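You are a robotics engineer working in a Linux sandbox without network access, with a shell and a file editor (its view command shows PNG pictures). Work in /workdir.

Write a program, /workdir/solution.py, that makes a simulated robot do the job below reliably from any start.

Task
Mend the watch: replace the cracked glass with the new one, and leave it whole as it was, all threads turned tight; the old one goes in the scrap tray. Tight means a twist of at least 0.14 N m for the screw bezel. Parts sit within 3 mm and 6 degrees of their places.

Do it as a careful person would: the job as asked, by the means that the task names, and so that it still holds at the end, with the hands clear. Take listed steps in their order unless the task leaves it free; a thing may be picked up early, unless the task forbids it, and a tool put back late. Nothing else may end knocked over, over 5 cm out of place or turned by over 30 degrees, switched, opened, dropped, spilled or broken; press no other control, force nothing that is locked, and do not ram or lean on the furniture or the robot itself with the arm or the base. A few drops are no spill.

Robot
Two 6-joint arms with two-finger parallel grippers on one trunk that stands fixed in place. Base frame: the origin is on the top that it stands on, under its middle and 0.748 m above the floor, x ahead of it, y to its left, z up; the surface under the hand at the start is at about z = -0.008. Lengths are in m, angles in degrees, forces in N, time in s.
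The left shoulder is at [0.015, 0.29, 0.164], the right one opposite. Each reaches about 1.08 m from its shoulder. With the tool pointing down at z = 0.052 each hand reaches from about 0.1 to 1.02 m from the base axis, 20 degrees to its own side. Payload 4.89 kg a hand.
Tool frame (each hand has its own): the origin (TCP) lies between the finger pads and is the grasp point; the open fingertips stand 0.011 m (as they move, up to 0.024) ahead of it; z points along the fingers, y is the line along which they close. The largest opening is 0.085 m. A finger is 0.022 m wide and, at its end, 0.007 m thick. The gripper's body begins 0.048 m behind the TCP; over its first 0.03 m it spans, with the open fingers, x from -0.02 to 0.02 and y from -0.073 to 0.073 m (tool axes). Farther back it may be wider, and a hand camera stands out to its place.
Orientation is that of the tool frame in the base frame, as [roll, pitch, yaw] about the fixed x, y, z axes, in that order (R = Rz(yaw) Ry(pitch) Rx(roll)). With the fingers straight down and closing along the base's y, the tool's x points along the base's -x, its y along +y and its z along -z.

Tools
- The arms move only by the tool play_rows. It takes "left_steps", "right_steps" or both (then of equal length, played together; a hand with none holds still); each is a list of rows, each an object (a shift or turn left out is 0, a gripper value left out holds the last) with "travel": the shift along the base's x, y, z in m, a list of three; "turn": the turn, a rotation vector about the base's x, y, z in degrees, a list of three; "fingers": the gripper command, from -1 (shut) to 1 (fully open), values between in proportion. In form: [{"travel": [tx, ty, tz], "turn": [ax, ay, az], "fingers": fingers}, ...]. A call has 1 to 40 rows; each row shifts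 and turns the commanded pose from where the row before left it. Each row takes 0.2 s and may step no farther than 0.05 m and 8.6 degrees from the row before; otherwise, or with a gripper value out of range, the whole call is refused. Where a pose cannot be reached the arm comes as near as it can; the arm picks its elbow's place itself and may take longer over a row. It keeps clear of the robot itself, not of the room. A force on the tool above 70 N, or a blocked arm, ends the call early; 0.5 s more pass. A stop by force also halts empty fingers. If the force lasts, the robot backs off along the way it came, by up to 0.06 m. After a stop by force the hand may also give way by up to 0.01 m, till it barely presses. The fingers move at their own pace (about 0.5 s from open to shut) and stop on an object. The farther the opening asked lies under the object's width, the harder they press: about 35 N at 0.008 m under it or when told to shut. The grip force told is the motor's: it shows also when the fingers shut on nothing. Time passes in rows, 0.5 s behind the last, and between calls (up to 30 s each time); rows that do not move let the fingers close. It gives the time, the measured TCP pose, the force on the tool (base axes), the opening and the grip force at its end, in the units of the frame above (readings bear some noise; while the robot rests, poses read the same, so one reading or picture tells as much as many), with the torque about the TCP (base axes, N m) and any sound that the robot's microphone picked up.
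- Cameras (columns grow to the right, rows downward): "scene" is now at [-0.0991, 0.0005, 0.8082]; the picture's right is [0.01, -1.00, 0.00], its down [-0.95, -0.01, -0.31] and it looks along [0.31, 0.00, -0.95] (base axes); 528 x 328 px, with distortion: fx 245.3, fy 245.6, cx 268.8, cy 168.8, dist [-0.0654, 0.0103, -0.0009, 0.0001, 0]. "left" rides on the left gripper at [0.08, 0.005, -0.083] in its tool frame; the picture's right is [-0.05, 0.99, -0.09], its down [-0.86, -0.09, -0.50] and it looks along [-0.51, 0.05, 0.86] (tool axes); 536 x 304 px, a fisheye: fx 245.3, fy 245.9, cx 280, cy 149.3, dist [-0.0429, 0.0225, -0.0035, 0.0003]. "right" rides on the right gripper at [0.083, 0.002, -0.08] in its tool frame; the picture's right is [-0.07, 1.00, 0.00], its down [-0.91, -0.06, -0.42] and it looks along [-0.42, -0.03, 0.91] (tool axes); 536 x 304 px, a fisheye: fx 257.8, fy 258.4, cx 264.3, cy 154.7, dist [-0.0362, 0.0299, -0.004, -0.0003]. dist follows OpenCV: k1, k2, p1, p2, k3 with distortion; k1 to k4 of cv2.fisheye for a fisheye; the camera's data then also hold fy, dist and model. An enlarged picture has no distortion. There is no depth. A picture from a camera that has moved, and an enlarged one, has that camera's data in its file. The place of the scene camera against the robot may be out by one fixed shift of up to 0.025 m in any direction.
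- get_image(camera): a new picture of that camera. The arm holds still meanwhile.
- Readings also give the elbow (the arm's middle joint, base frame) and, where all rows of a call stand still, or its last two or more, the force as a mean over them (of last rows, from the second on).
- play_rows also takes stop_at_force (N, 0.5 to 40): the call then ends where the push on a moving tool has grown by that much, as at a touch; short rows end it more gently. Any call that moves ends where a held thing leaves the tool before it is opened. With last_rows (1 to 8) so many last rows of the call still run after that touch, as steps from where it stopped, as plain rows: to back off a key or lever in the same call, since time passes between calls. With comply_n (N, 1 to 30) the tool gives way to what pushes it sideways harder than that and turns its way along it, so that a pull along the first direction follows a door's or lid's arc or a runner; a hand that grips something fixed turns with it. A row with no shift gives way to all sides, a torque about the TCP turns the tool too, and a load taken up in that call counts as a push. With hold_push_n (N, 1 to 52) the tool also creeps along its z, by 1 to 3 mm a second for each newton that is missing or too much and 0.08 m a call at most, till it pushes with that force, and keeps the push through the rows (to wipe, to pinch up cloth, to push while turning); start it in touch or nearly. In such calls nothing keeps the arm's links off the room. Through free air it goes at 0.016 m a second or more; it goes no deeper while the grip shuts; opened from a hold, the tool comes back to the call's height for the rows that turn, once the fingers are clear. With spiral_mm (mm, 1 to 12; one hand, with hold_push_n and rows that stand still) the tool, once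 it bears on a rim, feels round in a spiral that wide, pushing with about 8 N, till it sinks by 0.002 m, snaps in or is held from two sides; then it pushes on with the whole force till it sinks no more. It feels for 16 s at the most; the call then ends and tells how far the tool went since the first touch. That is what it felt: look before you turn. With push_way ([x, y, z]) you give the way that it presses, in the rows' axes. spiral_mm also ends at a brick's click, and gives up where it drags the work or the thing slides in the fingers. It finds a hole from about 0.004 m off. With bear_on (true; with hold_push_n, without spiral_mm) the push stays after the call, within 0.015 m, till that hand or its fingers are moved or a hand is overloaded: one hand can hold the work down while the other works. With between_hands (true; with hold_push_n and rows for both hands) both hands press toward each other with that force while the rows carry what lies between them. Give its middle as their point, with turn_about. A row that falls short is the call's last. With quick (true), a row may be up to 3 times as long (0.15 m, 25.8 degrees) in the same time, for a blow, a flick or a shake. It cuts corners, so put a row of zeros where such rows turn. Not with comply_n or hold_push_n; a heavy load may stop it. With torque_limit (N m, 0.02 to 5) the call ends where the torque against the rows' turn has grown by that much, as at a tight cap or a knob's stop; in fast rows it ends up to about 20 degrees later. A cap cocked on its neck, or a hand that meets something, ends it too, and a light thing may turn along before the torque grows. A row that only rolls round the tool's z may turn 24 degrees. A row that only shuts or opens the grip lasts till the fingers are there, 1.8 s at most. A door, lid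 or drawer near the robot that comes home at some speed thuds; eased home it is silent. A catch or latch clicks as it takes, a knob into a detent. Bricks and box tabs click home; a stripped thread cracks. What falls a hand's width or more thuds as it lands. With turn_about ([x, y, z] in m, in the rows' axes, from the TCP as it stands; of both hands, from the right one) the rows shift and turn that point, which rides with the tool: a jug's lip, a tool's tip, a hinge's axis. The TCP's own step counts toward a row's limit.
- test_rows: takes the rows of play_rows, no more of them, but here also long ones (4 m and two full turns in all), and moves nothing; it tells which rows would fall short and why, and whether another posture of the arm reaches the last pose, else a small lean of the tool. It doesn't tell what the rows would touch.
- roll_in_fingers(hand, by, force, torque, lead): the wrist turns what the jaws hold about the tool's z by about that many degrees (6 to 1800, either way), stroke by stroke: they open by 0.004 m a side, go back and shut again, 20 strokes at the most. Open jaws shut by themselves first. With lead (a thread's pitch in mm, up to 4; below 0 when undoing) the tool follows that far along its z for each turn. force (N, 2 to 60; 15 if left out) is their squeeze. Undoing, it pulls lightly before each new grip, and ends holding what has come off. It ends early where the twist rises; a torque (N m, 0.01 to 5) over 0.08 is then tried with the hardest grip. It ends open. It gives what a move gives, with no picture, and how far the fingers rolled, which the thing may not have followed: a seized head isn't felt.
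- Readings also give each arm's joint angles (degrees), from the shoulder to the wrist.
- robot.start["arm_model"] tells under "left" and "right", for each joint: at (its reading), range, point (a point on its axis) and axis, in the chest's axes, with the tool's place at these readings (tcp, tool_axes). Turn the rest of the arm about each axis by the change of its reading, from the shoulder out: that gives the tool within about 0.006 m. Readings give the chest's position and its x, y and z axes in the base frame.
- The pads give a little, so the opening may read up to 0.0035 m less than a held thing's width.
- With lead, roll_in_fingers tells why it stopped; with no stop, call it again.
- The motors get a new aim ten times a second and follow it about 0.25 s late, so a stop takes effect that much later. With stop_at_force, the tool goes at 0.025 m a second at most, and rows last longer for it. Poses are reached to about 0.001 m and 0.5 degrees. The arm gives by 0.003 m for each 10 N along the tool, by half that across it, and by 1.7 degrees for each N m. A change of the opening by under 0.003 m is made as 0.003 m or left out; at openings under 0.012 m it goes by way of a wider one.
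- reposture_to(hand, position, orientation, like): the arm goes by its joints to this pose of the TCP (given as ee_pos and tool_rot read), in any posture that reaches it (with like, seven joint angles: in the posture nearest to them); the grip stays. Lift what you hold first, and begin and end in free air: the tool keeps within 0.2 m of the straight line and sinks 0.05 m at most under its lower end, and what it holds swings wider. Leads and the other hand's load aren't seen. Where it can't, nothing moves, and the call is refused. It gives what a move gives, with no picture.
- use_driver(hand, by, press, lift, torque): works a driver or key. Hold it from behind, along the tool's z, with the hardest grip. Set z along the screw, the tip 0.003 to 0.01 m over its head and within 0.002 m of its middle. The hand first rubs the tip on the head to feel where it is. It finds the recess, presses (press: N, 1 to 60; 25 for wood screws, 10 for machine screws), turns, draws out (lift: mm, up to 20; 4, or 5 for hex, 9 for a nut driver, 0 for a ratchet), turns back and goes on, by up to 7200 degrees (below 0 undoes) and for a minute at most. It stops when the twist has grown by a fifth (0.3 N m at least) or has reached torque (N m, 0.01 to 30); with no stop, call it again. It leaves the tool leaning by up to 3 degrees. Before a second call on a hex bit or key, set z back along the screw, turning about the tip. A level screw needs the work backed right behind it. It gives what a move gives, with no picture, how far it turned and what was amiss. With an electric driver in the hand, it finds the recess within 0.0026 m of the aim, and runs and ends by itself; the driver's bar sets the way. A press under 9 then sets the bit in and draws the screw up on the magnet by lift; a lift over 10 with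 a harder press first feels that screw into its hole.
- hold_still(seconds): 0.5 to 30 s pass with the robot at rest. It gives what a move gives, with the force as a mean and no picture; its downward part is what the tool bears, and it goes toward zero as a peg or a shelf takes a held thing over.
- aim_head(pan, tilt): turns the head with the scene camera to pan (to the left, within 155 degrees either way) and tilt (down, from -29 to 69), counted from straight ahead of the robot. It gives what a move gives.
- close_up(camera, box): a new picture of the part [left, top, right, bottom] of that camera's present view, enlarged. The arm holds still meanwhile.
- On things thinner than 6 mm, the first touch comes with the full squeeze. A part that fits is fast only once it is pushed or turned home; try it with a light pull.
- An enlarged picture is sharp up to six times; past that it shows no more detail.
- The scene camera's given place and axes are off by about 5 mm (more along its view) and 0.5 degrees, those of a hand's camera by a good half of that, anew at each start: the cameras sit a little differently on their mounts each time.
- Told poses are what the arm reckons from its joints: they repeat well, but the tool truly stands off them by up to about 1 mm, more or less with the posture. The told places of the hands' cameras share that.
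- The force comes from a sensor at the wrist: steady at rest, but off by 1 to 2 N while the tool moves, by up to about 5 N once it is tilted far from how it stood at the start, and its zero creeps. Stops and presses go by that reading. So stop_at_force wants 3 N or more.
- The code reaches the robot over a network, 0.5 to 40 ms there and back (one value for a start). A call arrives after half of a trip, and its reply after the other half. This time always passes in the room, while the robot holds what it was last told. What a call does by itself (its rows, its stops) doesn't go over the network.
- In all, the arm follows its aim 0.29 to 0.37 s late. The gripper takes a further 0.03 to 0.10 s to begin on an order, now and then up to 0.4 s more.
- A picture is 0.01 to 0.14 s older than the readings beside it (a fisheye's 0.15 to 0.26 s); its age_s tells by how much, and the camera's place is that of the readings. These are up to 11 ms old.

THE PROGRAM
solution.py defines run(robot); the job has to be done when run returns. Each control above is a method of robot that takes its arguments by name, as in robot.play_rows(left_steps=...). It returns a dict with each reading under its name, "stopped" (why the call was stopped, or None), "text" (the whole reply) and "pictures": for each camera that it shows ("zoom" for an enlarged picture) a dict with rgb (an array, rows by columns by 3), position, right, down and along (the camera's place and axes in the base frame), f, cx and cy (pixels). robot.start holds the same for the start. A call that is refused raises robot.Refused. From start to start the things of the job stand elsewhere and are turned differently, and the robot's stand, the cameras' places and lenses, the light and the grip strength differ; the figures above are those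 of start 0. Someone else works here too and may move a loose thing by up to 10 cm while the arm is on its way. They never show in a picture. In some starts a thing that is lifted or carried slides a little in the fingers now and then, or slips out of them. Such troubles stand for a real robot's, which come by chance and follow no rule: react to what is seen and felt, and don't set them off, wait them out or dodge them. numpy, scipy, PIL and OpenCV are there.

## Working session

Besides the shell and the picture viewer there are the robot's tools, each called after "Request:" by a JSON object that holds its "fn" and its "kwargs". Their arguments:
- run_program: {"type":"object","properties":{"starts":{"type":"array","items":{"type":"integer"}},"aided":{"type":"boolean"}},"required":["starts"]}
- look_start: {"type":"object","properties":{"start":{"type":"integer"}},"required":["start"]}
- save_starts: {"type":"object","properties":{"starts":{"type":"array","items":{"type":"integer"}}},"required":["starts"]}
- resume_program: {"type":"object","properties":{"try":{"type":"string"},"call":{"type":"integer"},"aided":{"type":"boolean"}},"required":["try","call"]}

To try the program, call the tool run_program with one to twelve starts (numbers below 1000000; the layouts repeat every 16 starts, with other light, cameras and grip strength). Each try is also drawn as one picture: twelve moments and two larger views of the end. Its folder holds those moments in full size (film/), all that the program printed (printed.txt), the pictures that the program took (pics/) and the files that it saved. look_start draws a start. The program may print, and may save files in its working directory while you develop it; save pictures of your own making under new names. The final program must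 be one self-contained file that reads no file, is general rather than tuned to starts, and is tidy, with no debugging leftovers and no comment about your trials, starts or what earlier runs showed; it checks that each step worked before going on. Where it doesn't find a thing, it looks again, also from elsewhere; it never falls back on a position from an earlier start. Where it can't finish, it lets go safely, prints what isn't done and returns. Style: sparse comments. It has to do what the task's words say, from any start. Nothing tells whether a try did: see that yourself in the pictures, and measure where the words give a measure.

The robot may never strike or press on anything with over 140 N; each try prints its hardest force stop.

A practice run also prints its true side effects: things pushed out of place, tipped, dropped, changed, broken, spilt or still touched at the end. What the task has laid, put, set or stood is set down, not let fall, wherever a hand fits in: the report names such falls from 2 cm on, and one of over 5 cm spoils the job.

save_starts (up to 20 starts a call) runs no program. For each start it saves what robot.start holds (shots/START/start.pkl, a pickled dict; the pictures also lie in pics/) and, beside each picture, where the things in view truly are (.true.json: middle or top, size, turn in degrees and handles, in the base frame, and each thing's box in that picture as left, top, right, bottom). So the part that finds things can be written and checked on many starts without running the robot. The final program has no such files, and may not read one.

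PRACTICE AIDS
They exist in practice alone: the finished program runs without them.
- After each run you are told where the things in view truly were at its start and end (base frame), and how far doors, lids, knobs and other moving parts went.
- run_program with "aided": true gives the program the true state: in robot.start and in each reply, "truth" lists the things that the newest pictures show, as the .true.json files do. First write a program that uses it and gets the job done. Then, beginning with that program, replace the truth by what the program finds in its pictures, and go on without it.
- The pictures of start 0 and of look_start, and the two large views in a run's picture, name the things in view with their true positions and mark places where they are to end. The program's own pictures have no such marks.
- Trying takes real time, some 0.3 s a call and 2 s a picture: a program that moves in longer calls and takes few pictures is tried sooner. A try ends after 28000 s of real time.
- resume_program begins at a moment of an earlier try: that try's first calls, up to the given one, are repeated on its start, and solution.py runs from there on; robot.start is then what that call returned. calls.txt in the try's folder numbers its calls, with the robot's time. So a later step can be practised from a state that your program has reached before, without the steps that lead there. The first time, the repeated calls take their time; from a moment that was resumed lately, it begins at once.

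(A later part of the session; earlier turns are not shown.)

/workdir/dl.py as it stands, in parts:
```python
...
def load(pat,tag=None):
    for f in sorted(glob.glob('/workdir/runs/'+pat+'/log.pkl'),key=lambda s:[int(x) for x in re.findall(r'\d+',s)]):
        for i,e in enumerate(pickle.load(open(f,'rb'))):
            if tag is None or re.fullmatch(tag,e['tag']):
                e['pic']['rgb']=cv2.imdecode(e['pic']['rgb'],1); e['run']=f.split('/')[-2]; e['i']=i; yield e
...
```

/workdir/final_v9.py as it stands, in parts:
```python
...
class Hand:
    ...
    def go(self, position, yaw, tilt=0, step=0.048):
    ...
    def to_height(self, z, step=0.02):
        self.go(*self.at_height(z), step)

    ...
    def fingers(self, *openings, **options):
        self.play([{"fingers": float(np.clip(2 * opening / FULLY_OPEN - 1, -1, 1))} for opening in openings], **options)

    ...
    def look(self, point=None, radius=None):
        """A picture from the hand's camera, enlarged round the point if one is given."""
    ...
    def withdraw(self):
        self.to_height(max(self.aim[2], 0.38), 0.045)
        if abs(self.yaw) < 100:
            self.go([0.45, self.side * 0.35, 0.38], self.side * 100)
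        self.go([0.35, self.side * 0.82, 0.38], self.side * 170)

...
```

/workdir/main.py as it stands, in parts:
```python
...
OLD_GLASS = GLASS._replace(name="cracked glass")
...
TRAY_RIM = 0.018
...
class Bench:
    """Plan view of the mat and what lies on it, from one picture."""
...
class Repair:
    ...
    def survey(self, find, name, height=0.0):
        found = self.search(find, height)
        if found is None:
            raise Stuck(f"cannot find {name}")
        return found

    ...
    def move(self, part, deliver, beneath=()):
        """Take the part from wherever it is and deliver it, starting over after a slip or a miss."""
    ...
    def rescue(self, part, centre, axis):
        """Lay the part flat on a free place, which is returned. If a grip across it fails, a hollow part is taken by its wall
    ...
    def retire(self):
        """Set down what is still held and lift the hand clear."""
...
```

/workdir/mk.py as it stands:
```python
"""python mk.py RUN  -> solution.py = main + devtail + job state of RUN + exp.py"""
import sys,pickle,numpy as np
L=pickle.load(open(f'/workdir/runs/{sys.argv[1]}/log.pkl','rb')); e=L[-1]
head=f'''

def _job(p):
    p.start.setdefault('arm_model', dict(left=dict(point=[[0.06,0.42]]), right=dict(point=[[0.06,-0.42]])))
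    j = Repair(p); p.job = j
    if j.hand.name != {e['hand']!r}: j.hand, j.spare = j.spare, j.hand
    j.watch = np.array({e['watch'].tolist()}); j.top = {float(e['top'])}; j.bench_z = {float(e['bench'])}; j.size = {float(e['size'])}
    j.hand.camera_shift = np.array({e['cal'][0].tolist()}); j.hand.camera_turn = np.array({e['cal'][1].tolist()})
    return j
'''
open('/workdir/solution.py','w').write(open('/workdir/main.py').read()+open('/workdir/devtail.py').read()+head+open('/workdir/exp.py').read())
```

Request:
{"fn": "resume_program", "kwargs": {"try": "089_start7014", "call": 482}}

```text
start 7014: the program ran to its end; ended at 740 s after 11 calls; force stops 0; side effects: hunter bezel is still touched; picture: runs/091_start7014/film.png
truly, at the start (base frame, m): new glass middle [0.165, 0.071, 0.006], turned -9.0 degrees; watch lid middle [0.094, 0.115, 0.042], turned -97.0 degrees; cracked glass middle [0.094, 0.115, 0.041], turned -97.0 degrees; scrap tray top [0.115, -0.11, 0.004], turned 30.0 degrees; leaflet middle [0.38, 0.096, 0.136], turned -108.0 degrees
truly, at the end (base frame, m): new glass middle [0.094, 0.115, 0.041], turned -9.0 degrees; screw bezel middle [0.094, 0.115, 0.04], turned -73.0 degrees; watch lid middle [0.213, 0.168, 0.007], turned -97.0 degrees; cracked glass middle [0.119, -0.107, 0.01], turned -125.0 degrees; scrap tray top [0.115, -0.11, 0.004], turned 30.0 degrees; scrap tray middle [0.115, -0.11, 0.009], turned 30.0 degrees; leaflet middle [0.38, 0.096, 0.136], turned -108.0 degrees; lens rest middle [0.179, -0.946, 0.009], turned -97.0 degrees
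undo [(0.7, -0.23), (1.4, -0.22), (2.6, -0.18), (3.4, -0.2), (4.7, -0.15), (5.5, -0.16), (6.6, -0.15), (7.5, -0.14), (8.6, -0.15), (9.6, -0.12)]
```

```bash
cd /workdir && python - <<'E'
import cv2,glob,numpy as np,os
rows=[]
for st,a in ((7012,-11),(7014,-11),(7020,-6)):
    fs=sorted(glob.glob(f'runs/089_start{st}/pics/*.png'),key=lambda f:int(os.path.basename(f).split('_')[0]))[a:][:6]
    ims=[]
    for f in fs:
        i=cv2.resize(cv2.imread(f),(220,200)); cv2.putText(i,f'{st} '+os.path.basename(f)[:-4],(2,12),0,0.45,(0,0,255),1); ims.append(i)
    rows.append(np.hstack(ims))
cv2.imwrite('pics/m089.png',np.vstack(rows))
E
```

```text
(no output)
```

View /workdir/pics/m089.png

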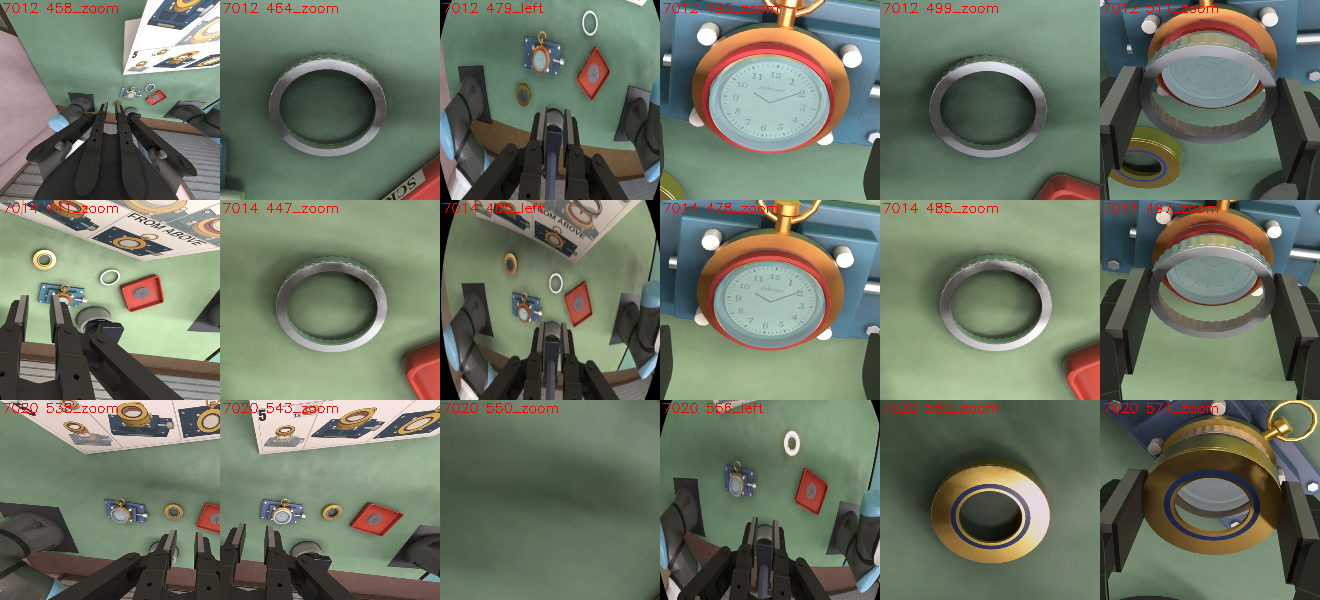

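```bash
cd /workdir && cat > solution.py <<'E'
def run(robot):
    r=robot.start; print(str(r['stopped'])[:110], r['left_ee_pos'], r['left_opening'], r['left_finger_force'], [l for l in r['text'].splitlines() if l.startswith('heard')])
E
```

```text
(no output)
```

Request:
{"fn": "resume_program", "kwargs": {"try": "089_start7014", "call": 416}}

```text
start 7014: the program ran to its end; ended at 556 s after 0 calls; force stops 0; side effects: none; picture: runs/092_start7014/film.png
truly, at the start (base frame, m): new glass middle [0.165, 0.071, 0.006], turned -9.0 degrees; watch lid middle [0.094, 0.115, 0.042], turned -97.0 degrees; cracked glass middle [0.094, 0.115, 0.041], turned -97.0 degrees; scrap tray top [0.115, -0.11, 0.004], turned 30.0 degrees; leaflet middle [0.38, 0.096, 0.136], turned -108.0 degrees
truly, at the end (base frame, m): new glass middle [0.094, 0.115, 0.041], turned -9.0 degrees; sealing ring middle [0.094, 0.116, 0.04], turned -79.0 degrees; screw bezel middle [0.164, -0.007, 0.023], turned -5.0 degrees; watch lid middle [0.213, 0.168, 0.007], turned -97.0 degrees; cracked glass middle [0.119, -0.107, 0.01], turned -125.0 degrees; scrap tray top [0.115, -0.11, 0.004], turned 30.0 degrees; scrap tray middle [0.115, -0.11, 0.009], turned 30.0 degrees; leaflet middle [0.38, 0.096, 0.136], turned -108.0 degrees; lens rest middle [0.179, -0.946, 0.009], turned -97.0 degrees
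None [0.1668, -0.0082, 0.077] 0.0423 0.2 []
```

Request:
{"fn": "resume_program", "kwargs": {"try": "089_start7009", "call": 453}}

```text
start 7009: the program ran to its end; ended at 532 s after 0 calls; force stops 0; side effects: none; picture: runs/093_start7009/film.png
truly, at the start (base frame, m): new glass middle [0.066, 0.176, 0.004], turned -165.0 degrees; watch lid middle [0.106, 0.076, 0.041], turned -89.0 degrees; cracked glass middle [0.106, 0.076, 0.039], turned -89.0 degrees; scrap tray top [0.12, -0.207, 0.002], turned -96.0 degrees; leaflet middle [0.365, -0.05, 0.129], turned -86.0 degrees
truly, at the end (base frame, m): new glass middle [0.105, 0.076, 0.039], turned -136.0 degrees; sealing ring middle [0.011, -0.116, 0.001], turned -74.0 degrees; screw bezel middle [0.182, 0.184, 0.003], turned 1.0 degrees; watch lid middle [0.174, -0.056, 0.005], turned -89.0 degrees; cracked glass middle [0.124, -0.204, 0.008], turned -89.0 degrees; scrap tray top [0.12, -0.207, 0.002], turned -96.0 degrees; scrap tray middle [0.12, -0.207, 0.007], turned -96.0 degrees; leaflet middle [0.365, -0.05, 0.129], turned -86.0 degrees; lens rest middle [0.333, -0.964, 0.007], turned -89.0 degrees; white frame middle [0.225, -0.967, 0.02], turned -89.0 degrees; frame rest middle [0.223, -0.967, 0.006], turned -89.0 degrees
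None [0.0946, -0.0799, 0.0207] 0.0403 0.3 []
```

Request:
{"fn": "resume_program", "kwargs": {"try": "089_start7012", "call": 428}}

```text
start 7012: the program ran to its end; ended at 624 s after 0 calls; force stops 0; side effects: hunter bezel is still touched; picture: runs/094_start7012/film.png
truly, at the start (base frame, m): new glass middle [0.21, 0.168, -0.001], turned -158.0 degrees; watch lid middle [0.191, 0.055, 0.038], turned -95.0 degrees; scrap tray top [0.167, -0.139, -0.003], turned 146.0 degrees; leaflet middle [0.452, -0.083, 0.136], turned -81.0 degrees
truly, at the end (base frame, m): new glass middle [0.191, 0.055, 0.037], turned -156.0 degrees; sealing ring middle [0.191, 0.056, 0.035], turned -60.0 degrees; screw bezel middle [0.282, -0.104, -0.002], turned 7.0 degrees; watch lid middle [0.086, 0.128, 0.0], turned -96.0 degrees; cracked glass middle [0.17, -0.137, 0.003], turned -29.0 degrees; scrap tray top [0.167, -0.139, -0.003], turned 146.0 degrees; scrap tray middle [0.167, -0.139, 0.002], turned 146.0 degrees; leaflet middle [0.452, -0.083, 0.136], turned -81.0 degrees; lens rest middle [0.297, -1.005, 0.002], turned -95.0 degrees; white frame middle [0.19, -0.995, 0.013], turned -95.0 degrees
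stopped in row 19 (left hand): the force on the tool changed by as much as was asked; the commanded pose now l [0.2459, -0.0629, 0.0187] 0.0694 0.2 []
```

```bash
cd /workdir && cat > exp.py <<'E'
def _experiment(p):
    j=_job(p); h=j.hand
    L=pickle.load(open('/workdir/runs/078_start6005/log.pkl','rb'))
    old=[dict(e['pic'],rgb=cv2.imdecode(e['pic']['rgb'],1)) for e in L if e['n'] in (798,803,808)]
    j.tray=j.survey(Bench.tray,'tray',TRAY_RIM)
    j.places={OLD_GLASS:j.watch}
    def first():
        del j.snapshots; del j.places[OLD_GLASS]
        return old
    j.snapshots=first
    j.move(OLD_GLASS,j.put_in_tray)
    print('in tray'); j.retire()
E
python mk.py 078_start6005
```

```text
(no output)
```

Request:
{"fn": "resume_program", "kwargs": {"try": "078_start6005", "call": 852}}

```text
start 6005: the program ran to its end; ended at 1204 s after 106 calls; force stops 0; side effects: none; picture: runs/095_start6005/film.png
truly, at the start (base frame, m): new glass middle [0.267, 0.049, -0.001], turned 111.0 degrees; watch lid middle [0.163, 0.142, 0.034], turned -84.0 degrees; cracked glass middle [0.163, 0.142, 0.033], turned -84.0 degrees; scrap tray top [0.216, -0.125, -0.002], turned -84.0 degrees; leaflet middle [0.437, 0.209, 0.135], turned -80.0 degrees; scrap tray middle [0.216, -0.125, 0.002], turned -84.0 degrees
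truly, at the end (base frame, m): 
R 0 S cra in tray
```

```bash
cd /workdir && cp final_v9.py solution.py && python -m py_compile solution.py && grep -nE "note\(|truth|open\(|pickle|print\(" solution.py
```

```text
1181:        print("The watch is mended.")
1183:        print(f"Stopped: {trouble}. Not done: {', '.join(steps)}.")
```

Request:
{"fn": "run_program", "kwargs": {"starts": [7015,7021,7022,7023]}}

```text
start 7015: the program ran to its end; ended at 864 s after 540 calls; force stops 0; side effects: none; picture: runs/096_start7015/film.png
truly, at the start (base frame, m): new glass middle [0.193, -0.049, -0.004], turned 57.0 degrees; sealing ring middle [0.191, 0.141, 0.031], turned -95.0 degrees; watch lid middle [0.191, 0.141, 0.034], turned -95.0 degrees; cracked glass middle [0.191, 0.141, 0.032], turned -95.0 degrees; scrap tray top [0.187, -0.146, -0.006], turned -89.0 degrees; leaflet middle [0.435, 0.088, 0.117], turned -85.0 degrees; scrap tray middle [0.187, -0.146, -0.001], turned -89.0 degrees
truly, at the end (base frame, m): 
The watch is mended.

start 7021: the program ran to its end; ended at 870 s after 555 calls; force stops 0; side effects: none; picture: runs/096_start7021/film.png
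truly, at the start (base frame, m): new glass middle [0.048, -0.165, 0.001], turned -107.0 degrees; watch lid middle [0.159, 0.021, 0.036], turned -95.0 degrees; scrap tray top [0.213, -0.192, -0.001], turned -17.0 degrees; leaflet middle [0.469, -0.042, 0.125], turned -102.0 degrees
truly, at the end (base frame, m): new glass middle [0.158, 0.021, 0.035], turned -106.0 degrees; sealing ring middle [0.158, 0.021, 0.034], turned -50.0 degrees; screw bezel middle [0.159, 0.021, 0.034], turned 38.0 degrees; watch lid middle [0.159, 0.021, 0.036], turned -95.0 degrees; cracked glass middle [0.215, -0.188, 0.005], turned 3.0 degrees; scrap tray top [0.213, -0.192, -0.001], turned -17.0 degrees; scrap tray middle [0.213, -0.192, 0.004], turned -17.0 degrees; leaflet middle [0.469, -0.042, 0.125], turned -102.0 degrees; lens rest middle [0.274, -1.037, 0.005], turned -95.0 degrees
The watch is mended.

start 7022: the program ran to its end; ended at 827 s after 534 calls; force stops 0; side effects: none; picture: runs/096_start7022/film.png
truly, at the start (base frame, m): new glass middle [0.267, 0.08, -0.003], turned 27.0 degrees; sealing ring middle [0.178, 0.11, 0.033], turned -83.0 degrees; watch lid middle [0.178, 0.11, 0.036], turned -83.0 degrees; cracked glass middle [0.178, 0.11, 0.034], turned -83.0 degrees; scrap tray top [0.226, -0.166, -0.005], turned -95.0 degrees; leaflet middle [0.499, 0.137, 0.129], turned -64.0 degrees
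truly, at the end (base frame, m): new glass middle [0.177, 0.11, 0.034], turned 27.0 degrees; sealing ring middle [0.178, 0.11, 0.033], turned -45.0 degrees; screw bezel middle [0.178, 0.11, 0.034], turned 76.0 degrees; watch lid middle [0.178, 0.11, 0.036], turned -82.0 degrees; cracked glass middle [0.227, -0.163, 0.001], turned -61.0 degrees; scrap tray top [0.226, -0.166, -0.005], turned -95.0 degrees; leaflet middle [0.499, 0.137, 0.129], turned -64.0 degrees; scrap tray middle [0.226, -0.166, 0.0], turned -95.0 degrees; white frame middle [0.394, -0.917, 0.011], turned -83.0 degrees; frame rest middle [0.392, -0.917, -0.002], turned -83.0 degrees; lens rest middle [0.502, -0.905, 0.0], turned -83.0 degrees
The watch is mended.

start 7023: the program ran to its end; ended at 817 s after 510 calls; force stops 0; side effects: none; picture: runs/096_start7023/film.png
truly, at the start (base frame, m): new glass middle [0.203, 0.007, -0.003], turned -141.0 degrees; watch lid middle [0.164, 0.117, 0.032], turned -95.0 degrees; cracked glass middle [0.164, 0.117, 0.031], turned -95.0 degrees; scrap tray top [0.118, -0.126, -0.005], turned -104.0 degrees; leaflet middle [0.458, 0.074, 0.118], turned -85.0 degrees
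truly, at the end (base frame, m): new glass middle [0.164, 0.117, 0.031], turned -141.0 degrees; sealing ring middle [0.164, 0.117, 0.03], turned -80.0 degrees; screw bezel middle [0.164, 0.117, 0.03], turned -22.0 degrees; watch lid middle [0.164, 0.117, 0.032], turned -98.0 degrees; cracked glass middle [0.122, -0.124, 0.001], turned -100.0 degrees; scrap tray top [0.118, -0.126, -0.005], turned -104.0 degrees; leaflet middle [0.458, 0.074, 0.118], turned -85.0 degrees; scrap tray middle [0.118, -0.126, 0.0], turned -104.0 degrees; lens rest middle [0.278, -0.941, 0.001], turned -95.0 degrees; white frame middle [0.171, -0.932, 0.012], turned -95.0 degrees; frame rest middle [0.169, -0.932, -0.001], turned -95.0 degrees
The watch is mended.
```

```bash
cd /workdir && python - <<'E'
import glob,cv2,os,numpy as np
for d in sorted(glob.glob('runs/096_*')):
    s=''
    for l in open(d+'/calls.txt'):
        w=l.split()
        if len(w)>3: s+={'get_image':' G%s '%w[0],'close_up':'z','roll_in_fingers':'r'}.get(w[3],'')
    print(d[-4:],s)
E
cp final_v9.py solution.py; cat >> solution.py <<'E'
def run(robot):
    r=dict(robot.start); r.setdefault('arm_model', dict(left=dict(point=[[0.06,0.42]]),right=dict(point=[[0.06,-0.42]])))
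    h=Hand(robot,'left',r); h.fingers(0.085); h.to_height(0.12)
    a=h.look(np.array([.191,.141,.035]),0.06)['rgb']
    h.go([.19,-.14,.14],0); b=h.look(np.array([.187,-.146,0]),0.07)['rgb']
    cv2.imwrite('end_view.png',np.hstack([cv2.resize(i,(450,450)) for i in (a,b)])[...,::-1])
    h.withdraw()
E
```

```text
7015  G14 zzzzz G53  G68  G74 zzz G129 zzzrr G181 zzzzzzzzzz G259 zzz G287 z G301 zzzzzzzzzzzzzzzzrrrzzzzz
7021  G14 zzzzz G53  G68  G74 zzz G129 zzzrr G181 zzzzzzzzzzzz G274 zzz G302 z G316 zzzzzzzzzzzzzzzzrrrzzzzz
7022  G14 zzzzz G54  G69  G75 zzz G130 zzzrr G182 zzzzzzzzzz G260 zzz G288 z G302 zzzzzzzzzzzzzzzzrrzzzzz
7023  G14 zzzzz G53  G68  G74 zzz G129 zzzrr G181 zzzzzz G229 zzz G257 z G271 zzzzzzzzzzzzzzzzrrrzzzzz
```

Request:
{"fn": "resume_program", "kwargs": {"try": "096_start7015", "call": 540}}

```text
start 7015: the program ran to its end; ended at 880 s after 11 calls; force stops 0; side effects: none; picture: runs/097_start7015/film.png
truly, at the start (base frame, m): new glass middle [0.193, -0.049, -0.004], turned 57.0 degrees; sealing ring middle [0.191, 0.141, 0.031], turned -95.0 degrees; watch lid middle [0.191, 0.141, 0.034], turned -95.0 degrees; cracked glass middle [0.191, 0.141, 0.032], turned -95.0 degrees; scrap tray top [0.187, -0.146, -0.006], turned -89.0 degrees; leaflet middle [0.435, 0.088, 0.117], turned -85.0 degrees; scrap tray middle [0.187, -0.146, -0.001], turned -89.0 degrees
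truly, at the end (base frame, m):
```

```bash
cd /workdir && cp runs/097_start7015/end_view.png pics/end7015.png; python - <<'E'
s=open('exp.py').read()
s=s.replace("    j.snapshots=first\n","""    j.snapshots=first
    order=[2,1]; rescue=j.rescue
    def forced(*a):
        if order: j.rescues=order.pop(0)
        return rescue(*a)
    j.rescue=forced
""")
open('exp.py','w').write(s)
E
python mk.py 078_start6005
```

```text
(no output)
```

Request:
{"fn": "resume_program", "kwargs": {"try": "078_start6005", "call": 852}}

```text
start 6005: the program ran to its end; ended at 1437 s after 367 calls; force stops 0; side effects: none; picture: runs/098_start6005/film.png
truly, at the start (base frame, m): new glass middle [0.267, 0.049, -0.001], turned 111.0 degrees; watch lid middle [0.163, 0.142, 0.034], turned -84.0 degrees; cracked glass middle [0.163, 0.142, 0.033], turned -84.0 degrees; scrap tray top [0.216, -0.125, -0.002], turned -84.0 degrees; leaflet middle [0.437, 0.209, 0.135], turned -80.0 degrees; scrap tray middle [0.216, -0.125, 0.002], turned -84.0 degrees
truly, at the end (base frame, m): 
R -1 S cra R 1 S cra R -1 S cra R 0 S cra R 1 S cra in tray
```

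```bash
cd /workdir && cp final_v9.py solution.py && cmp solution.py runs/096_start7023/solution.py && echo restored
```

```text
restored
```

View /workdir/pics/end7015.png

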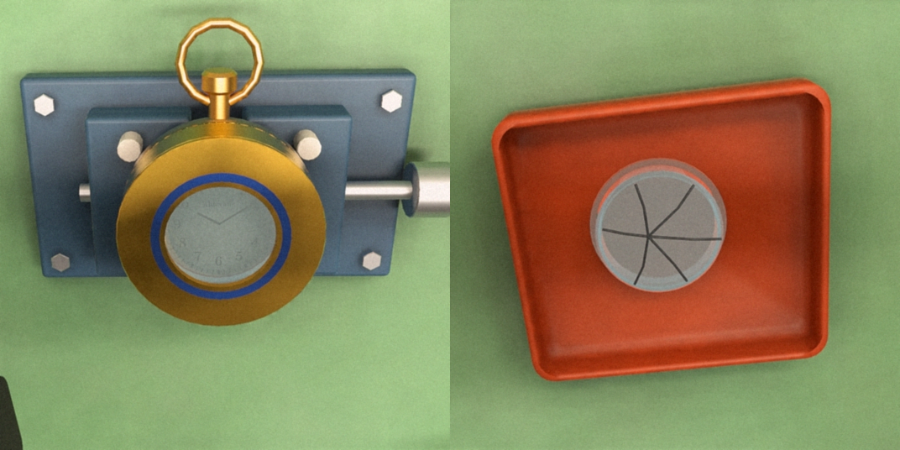

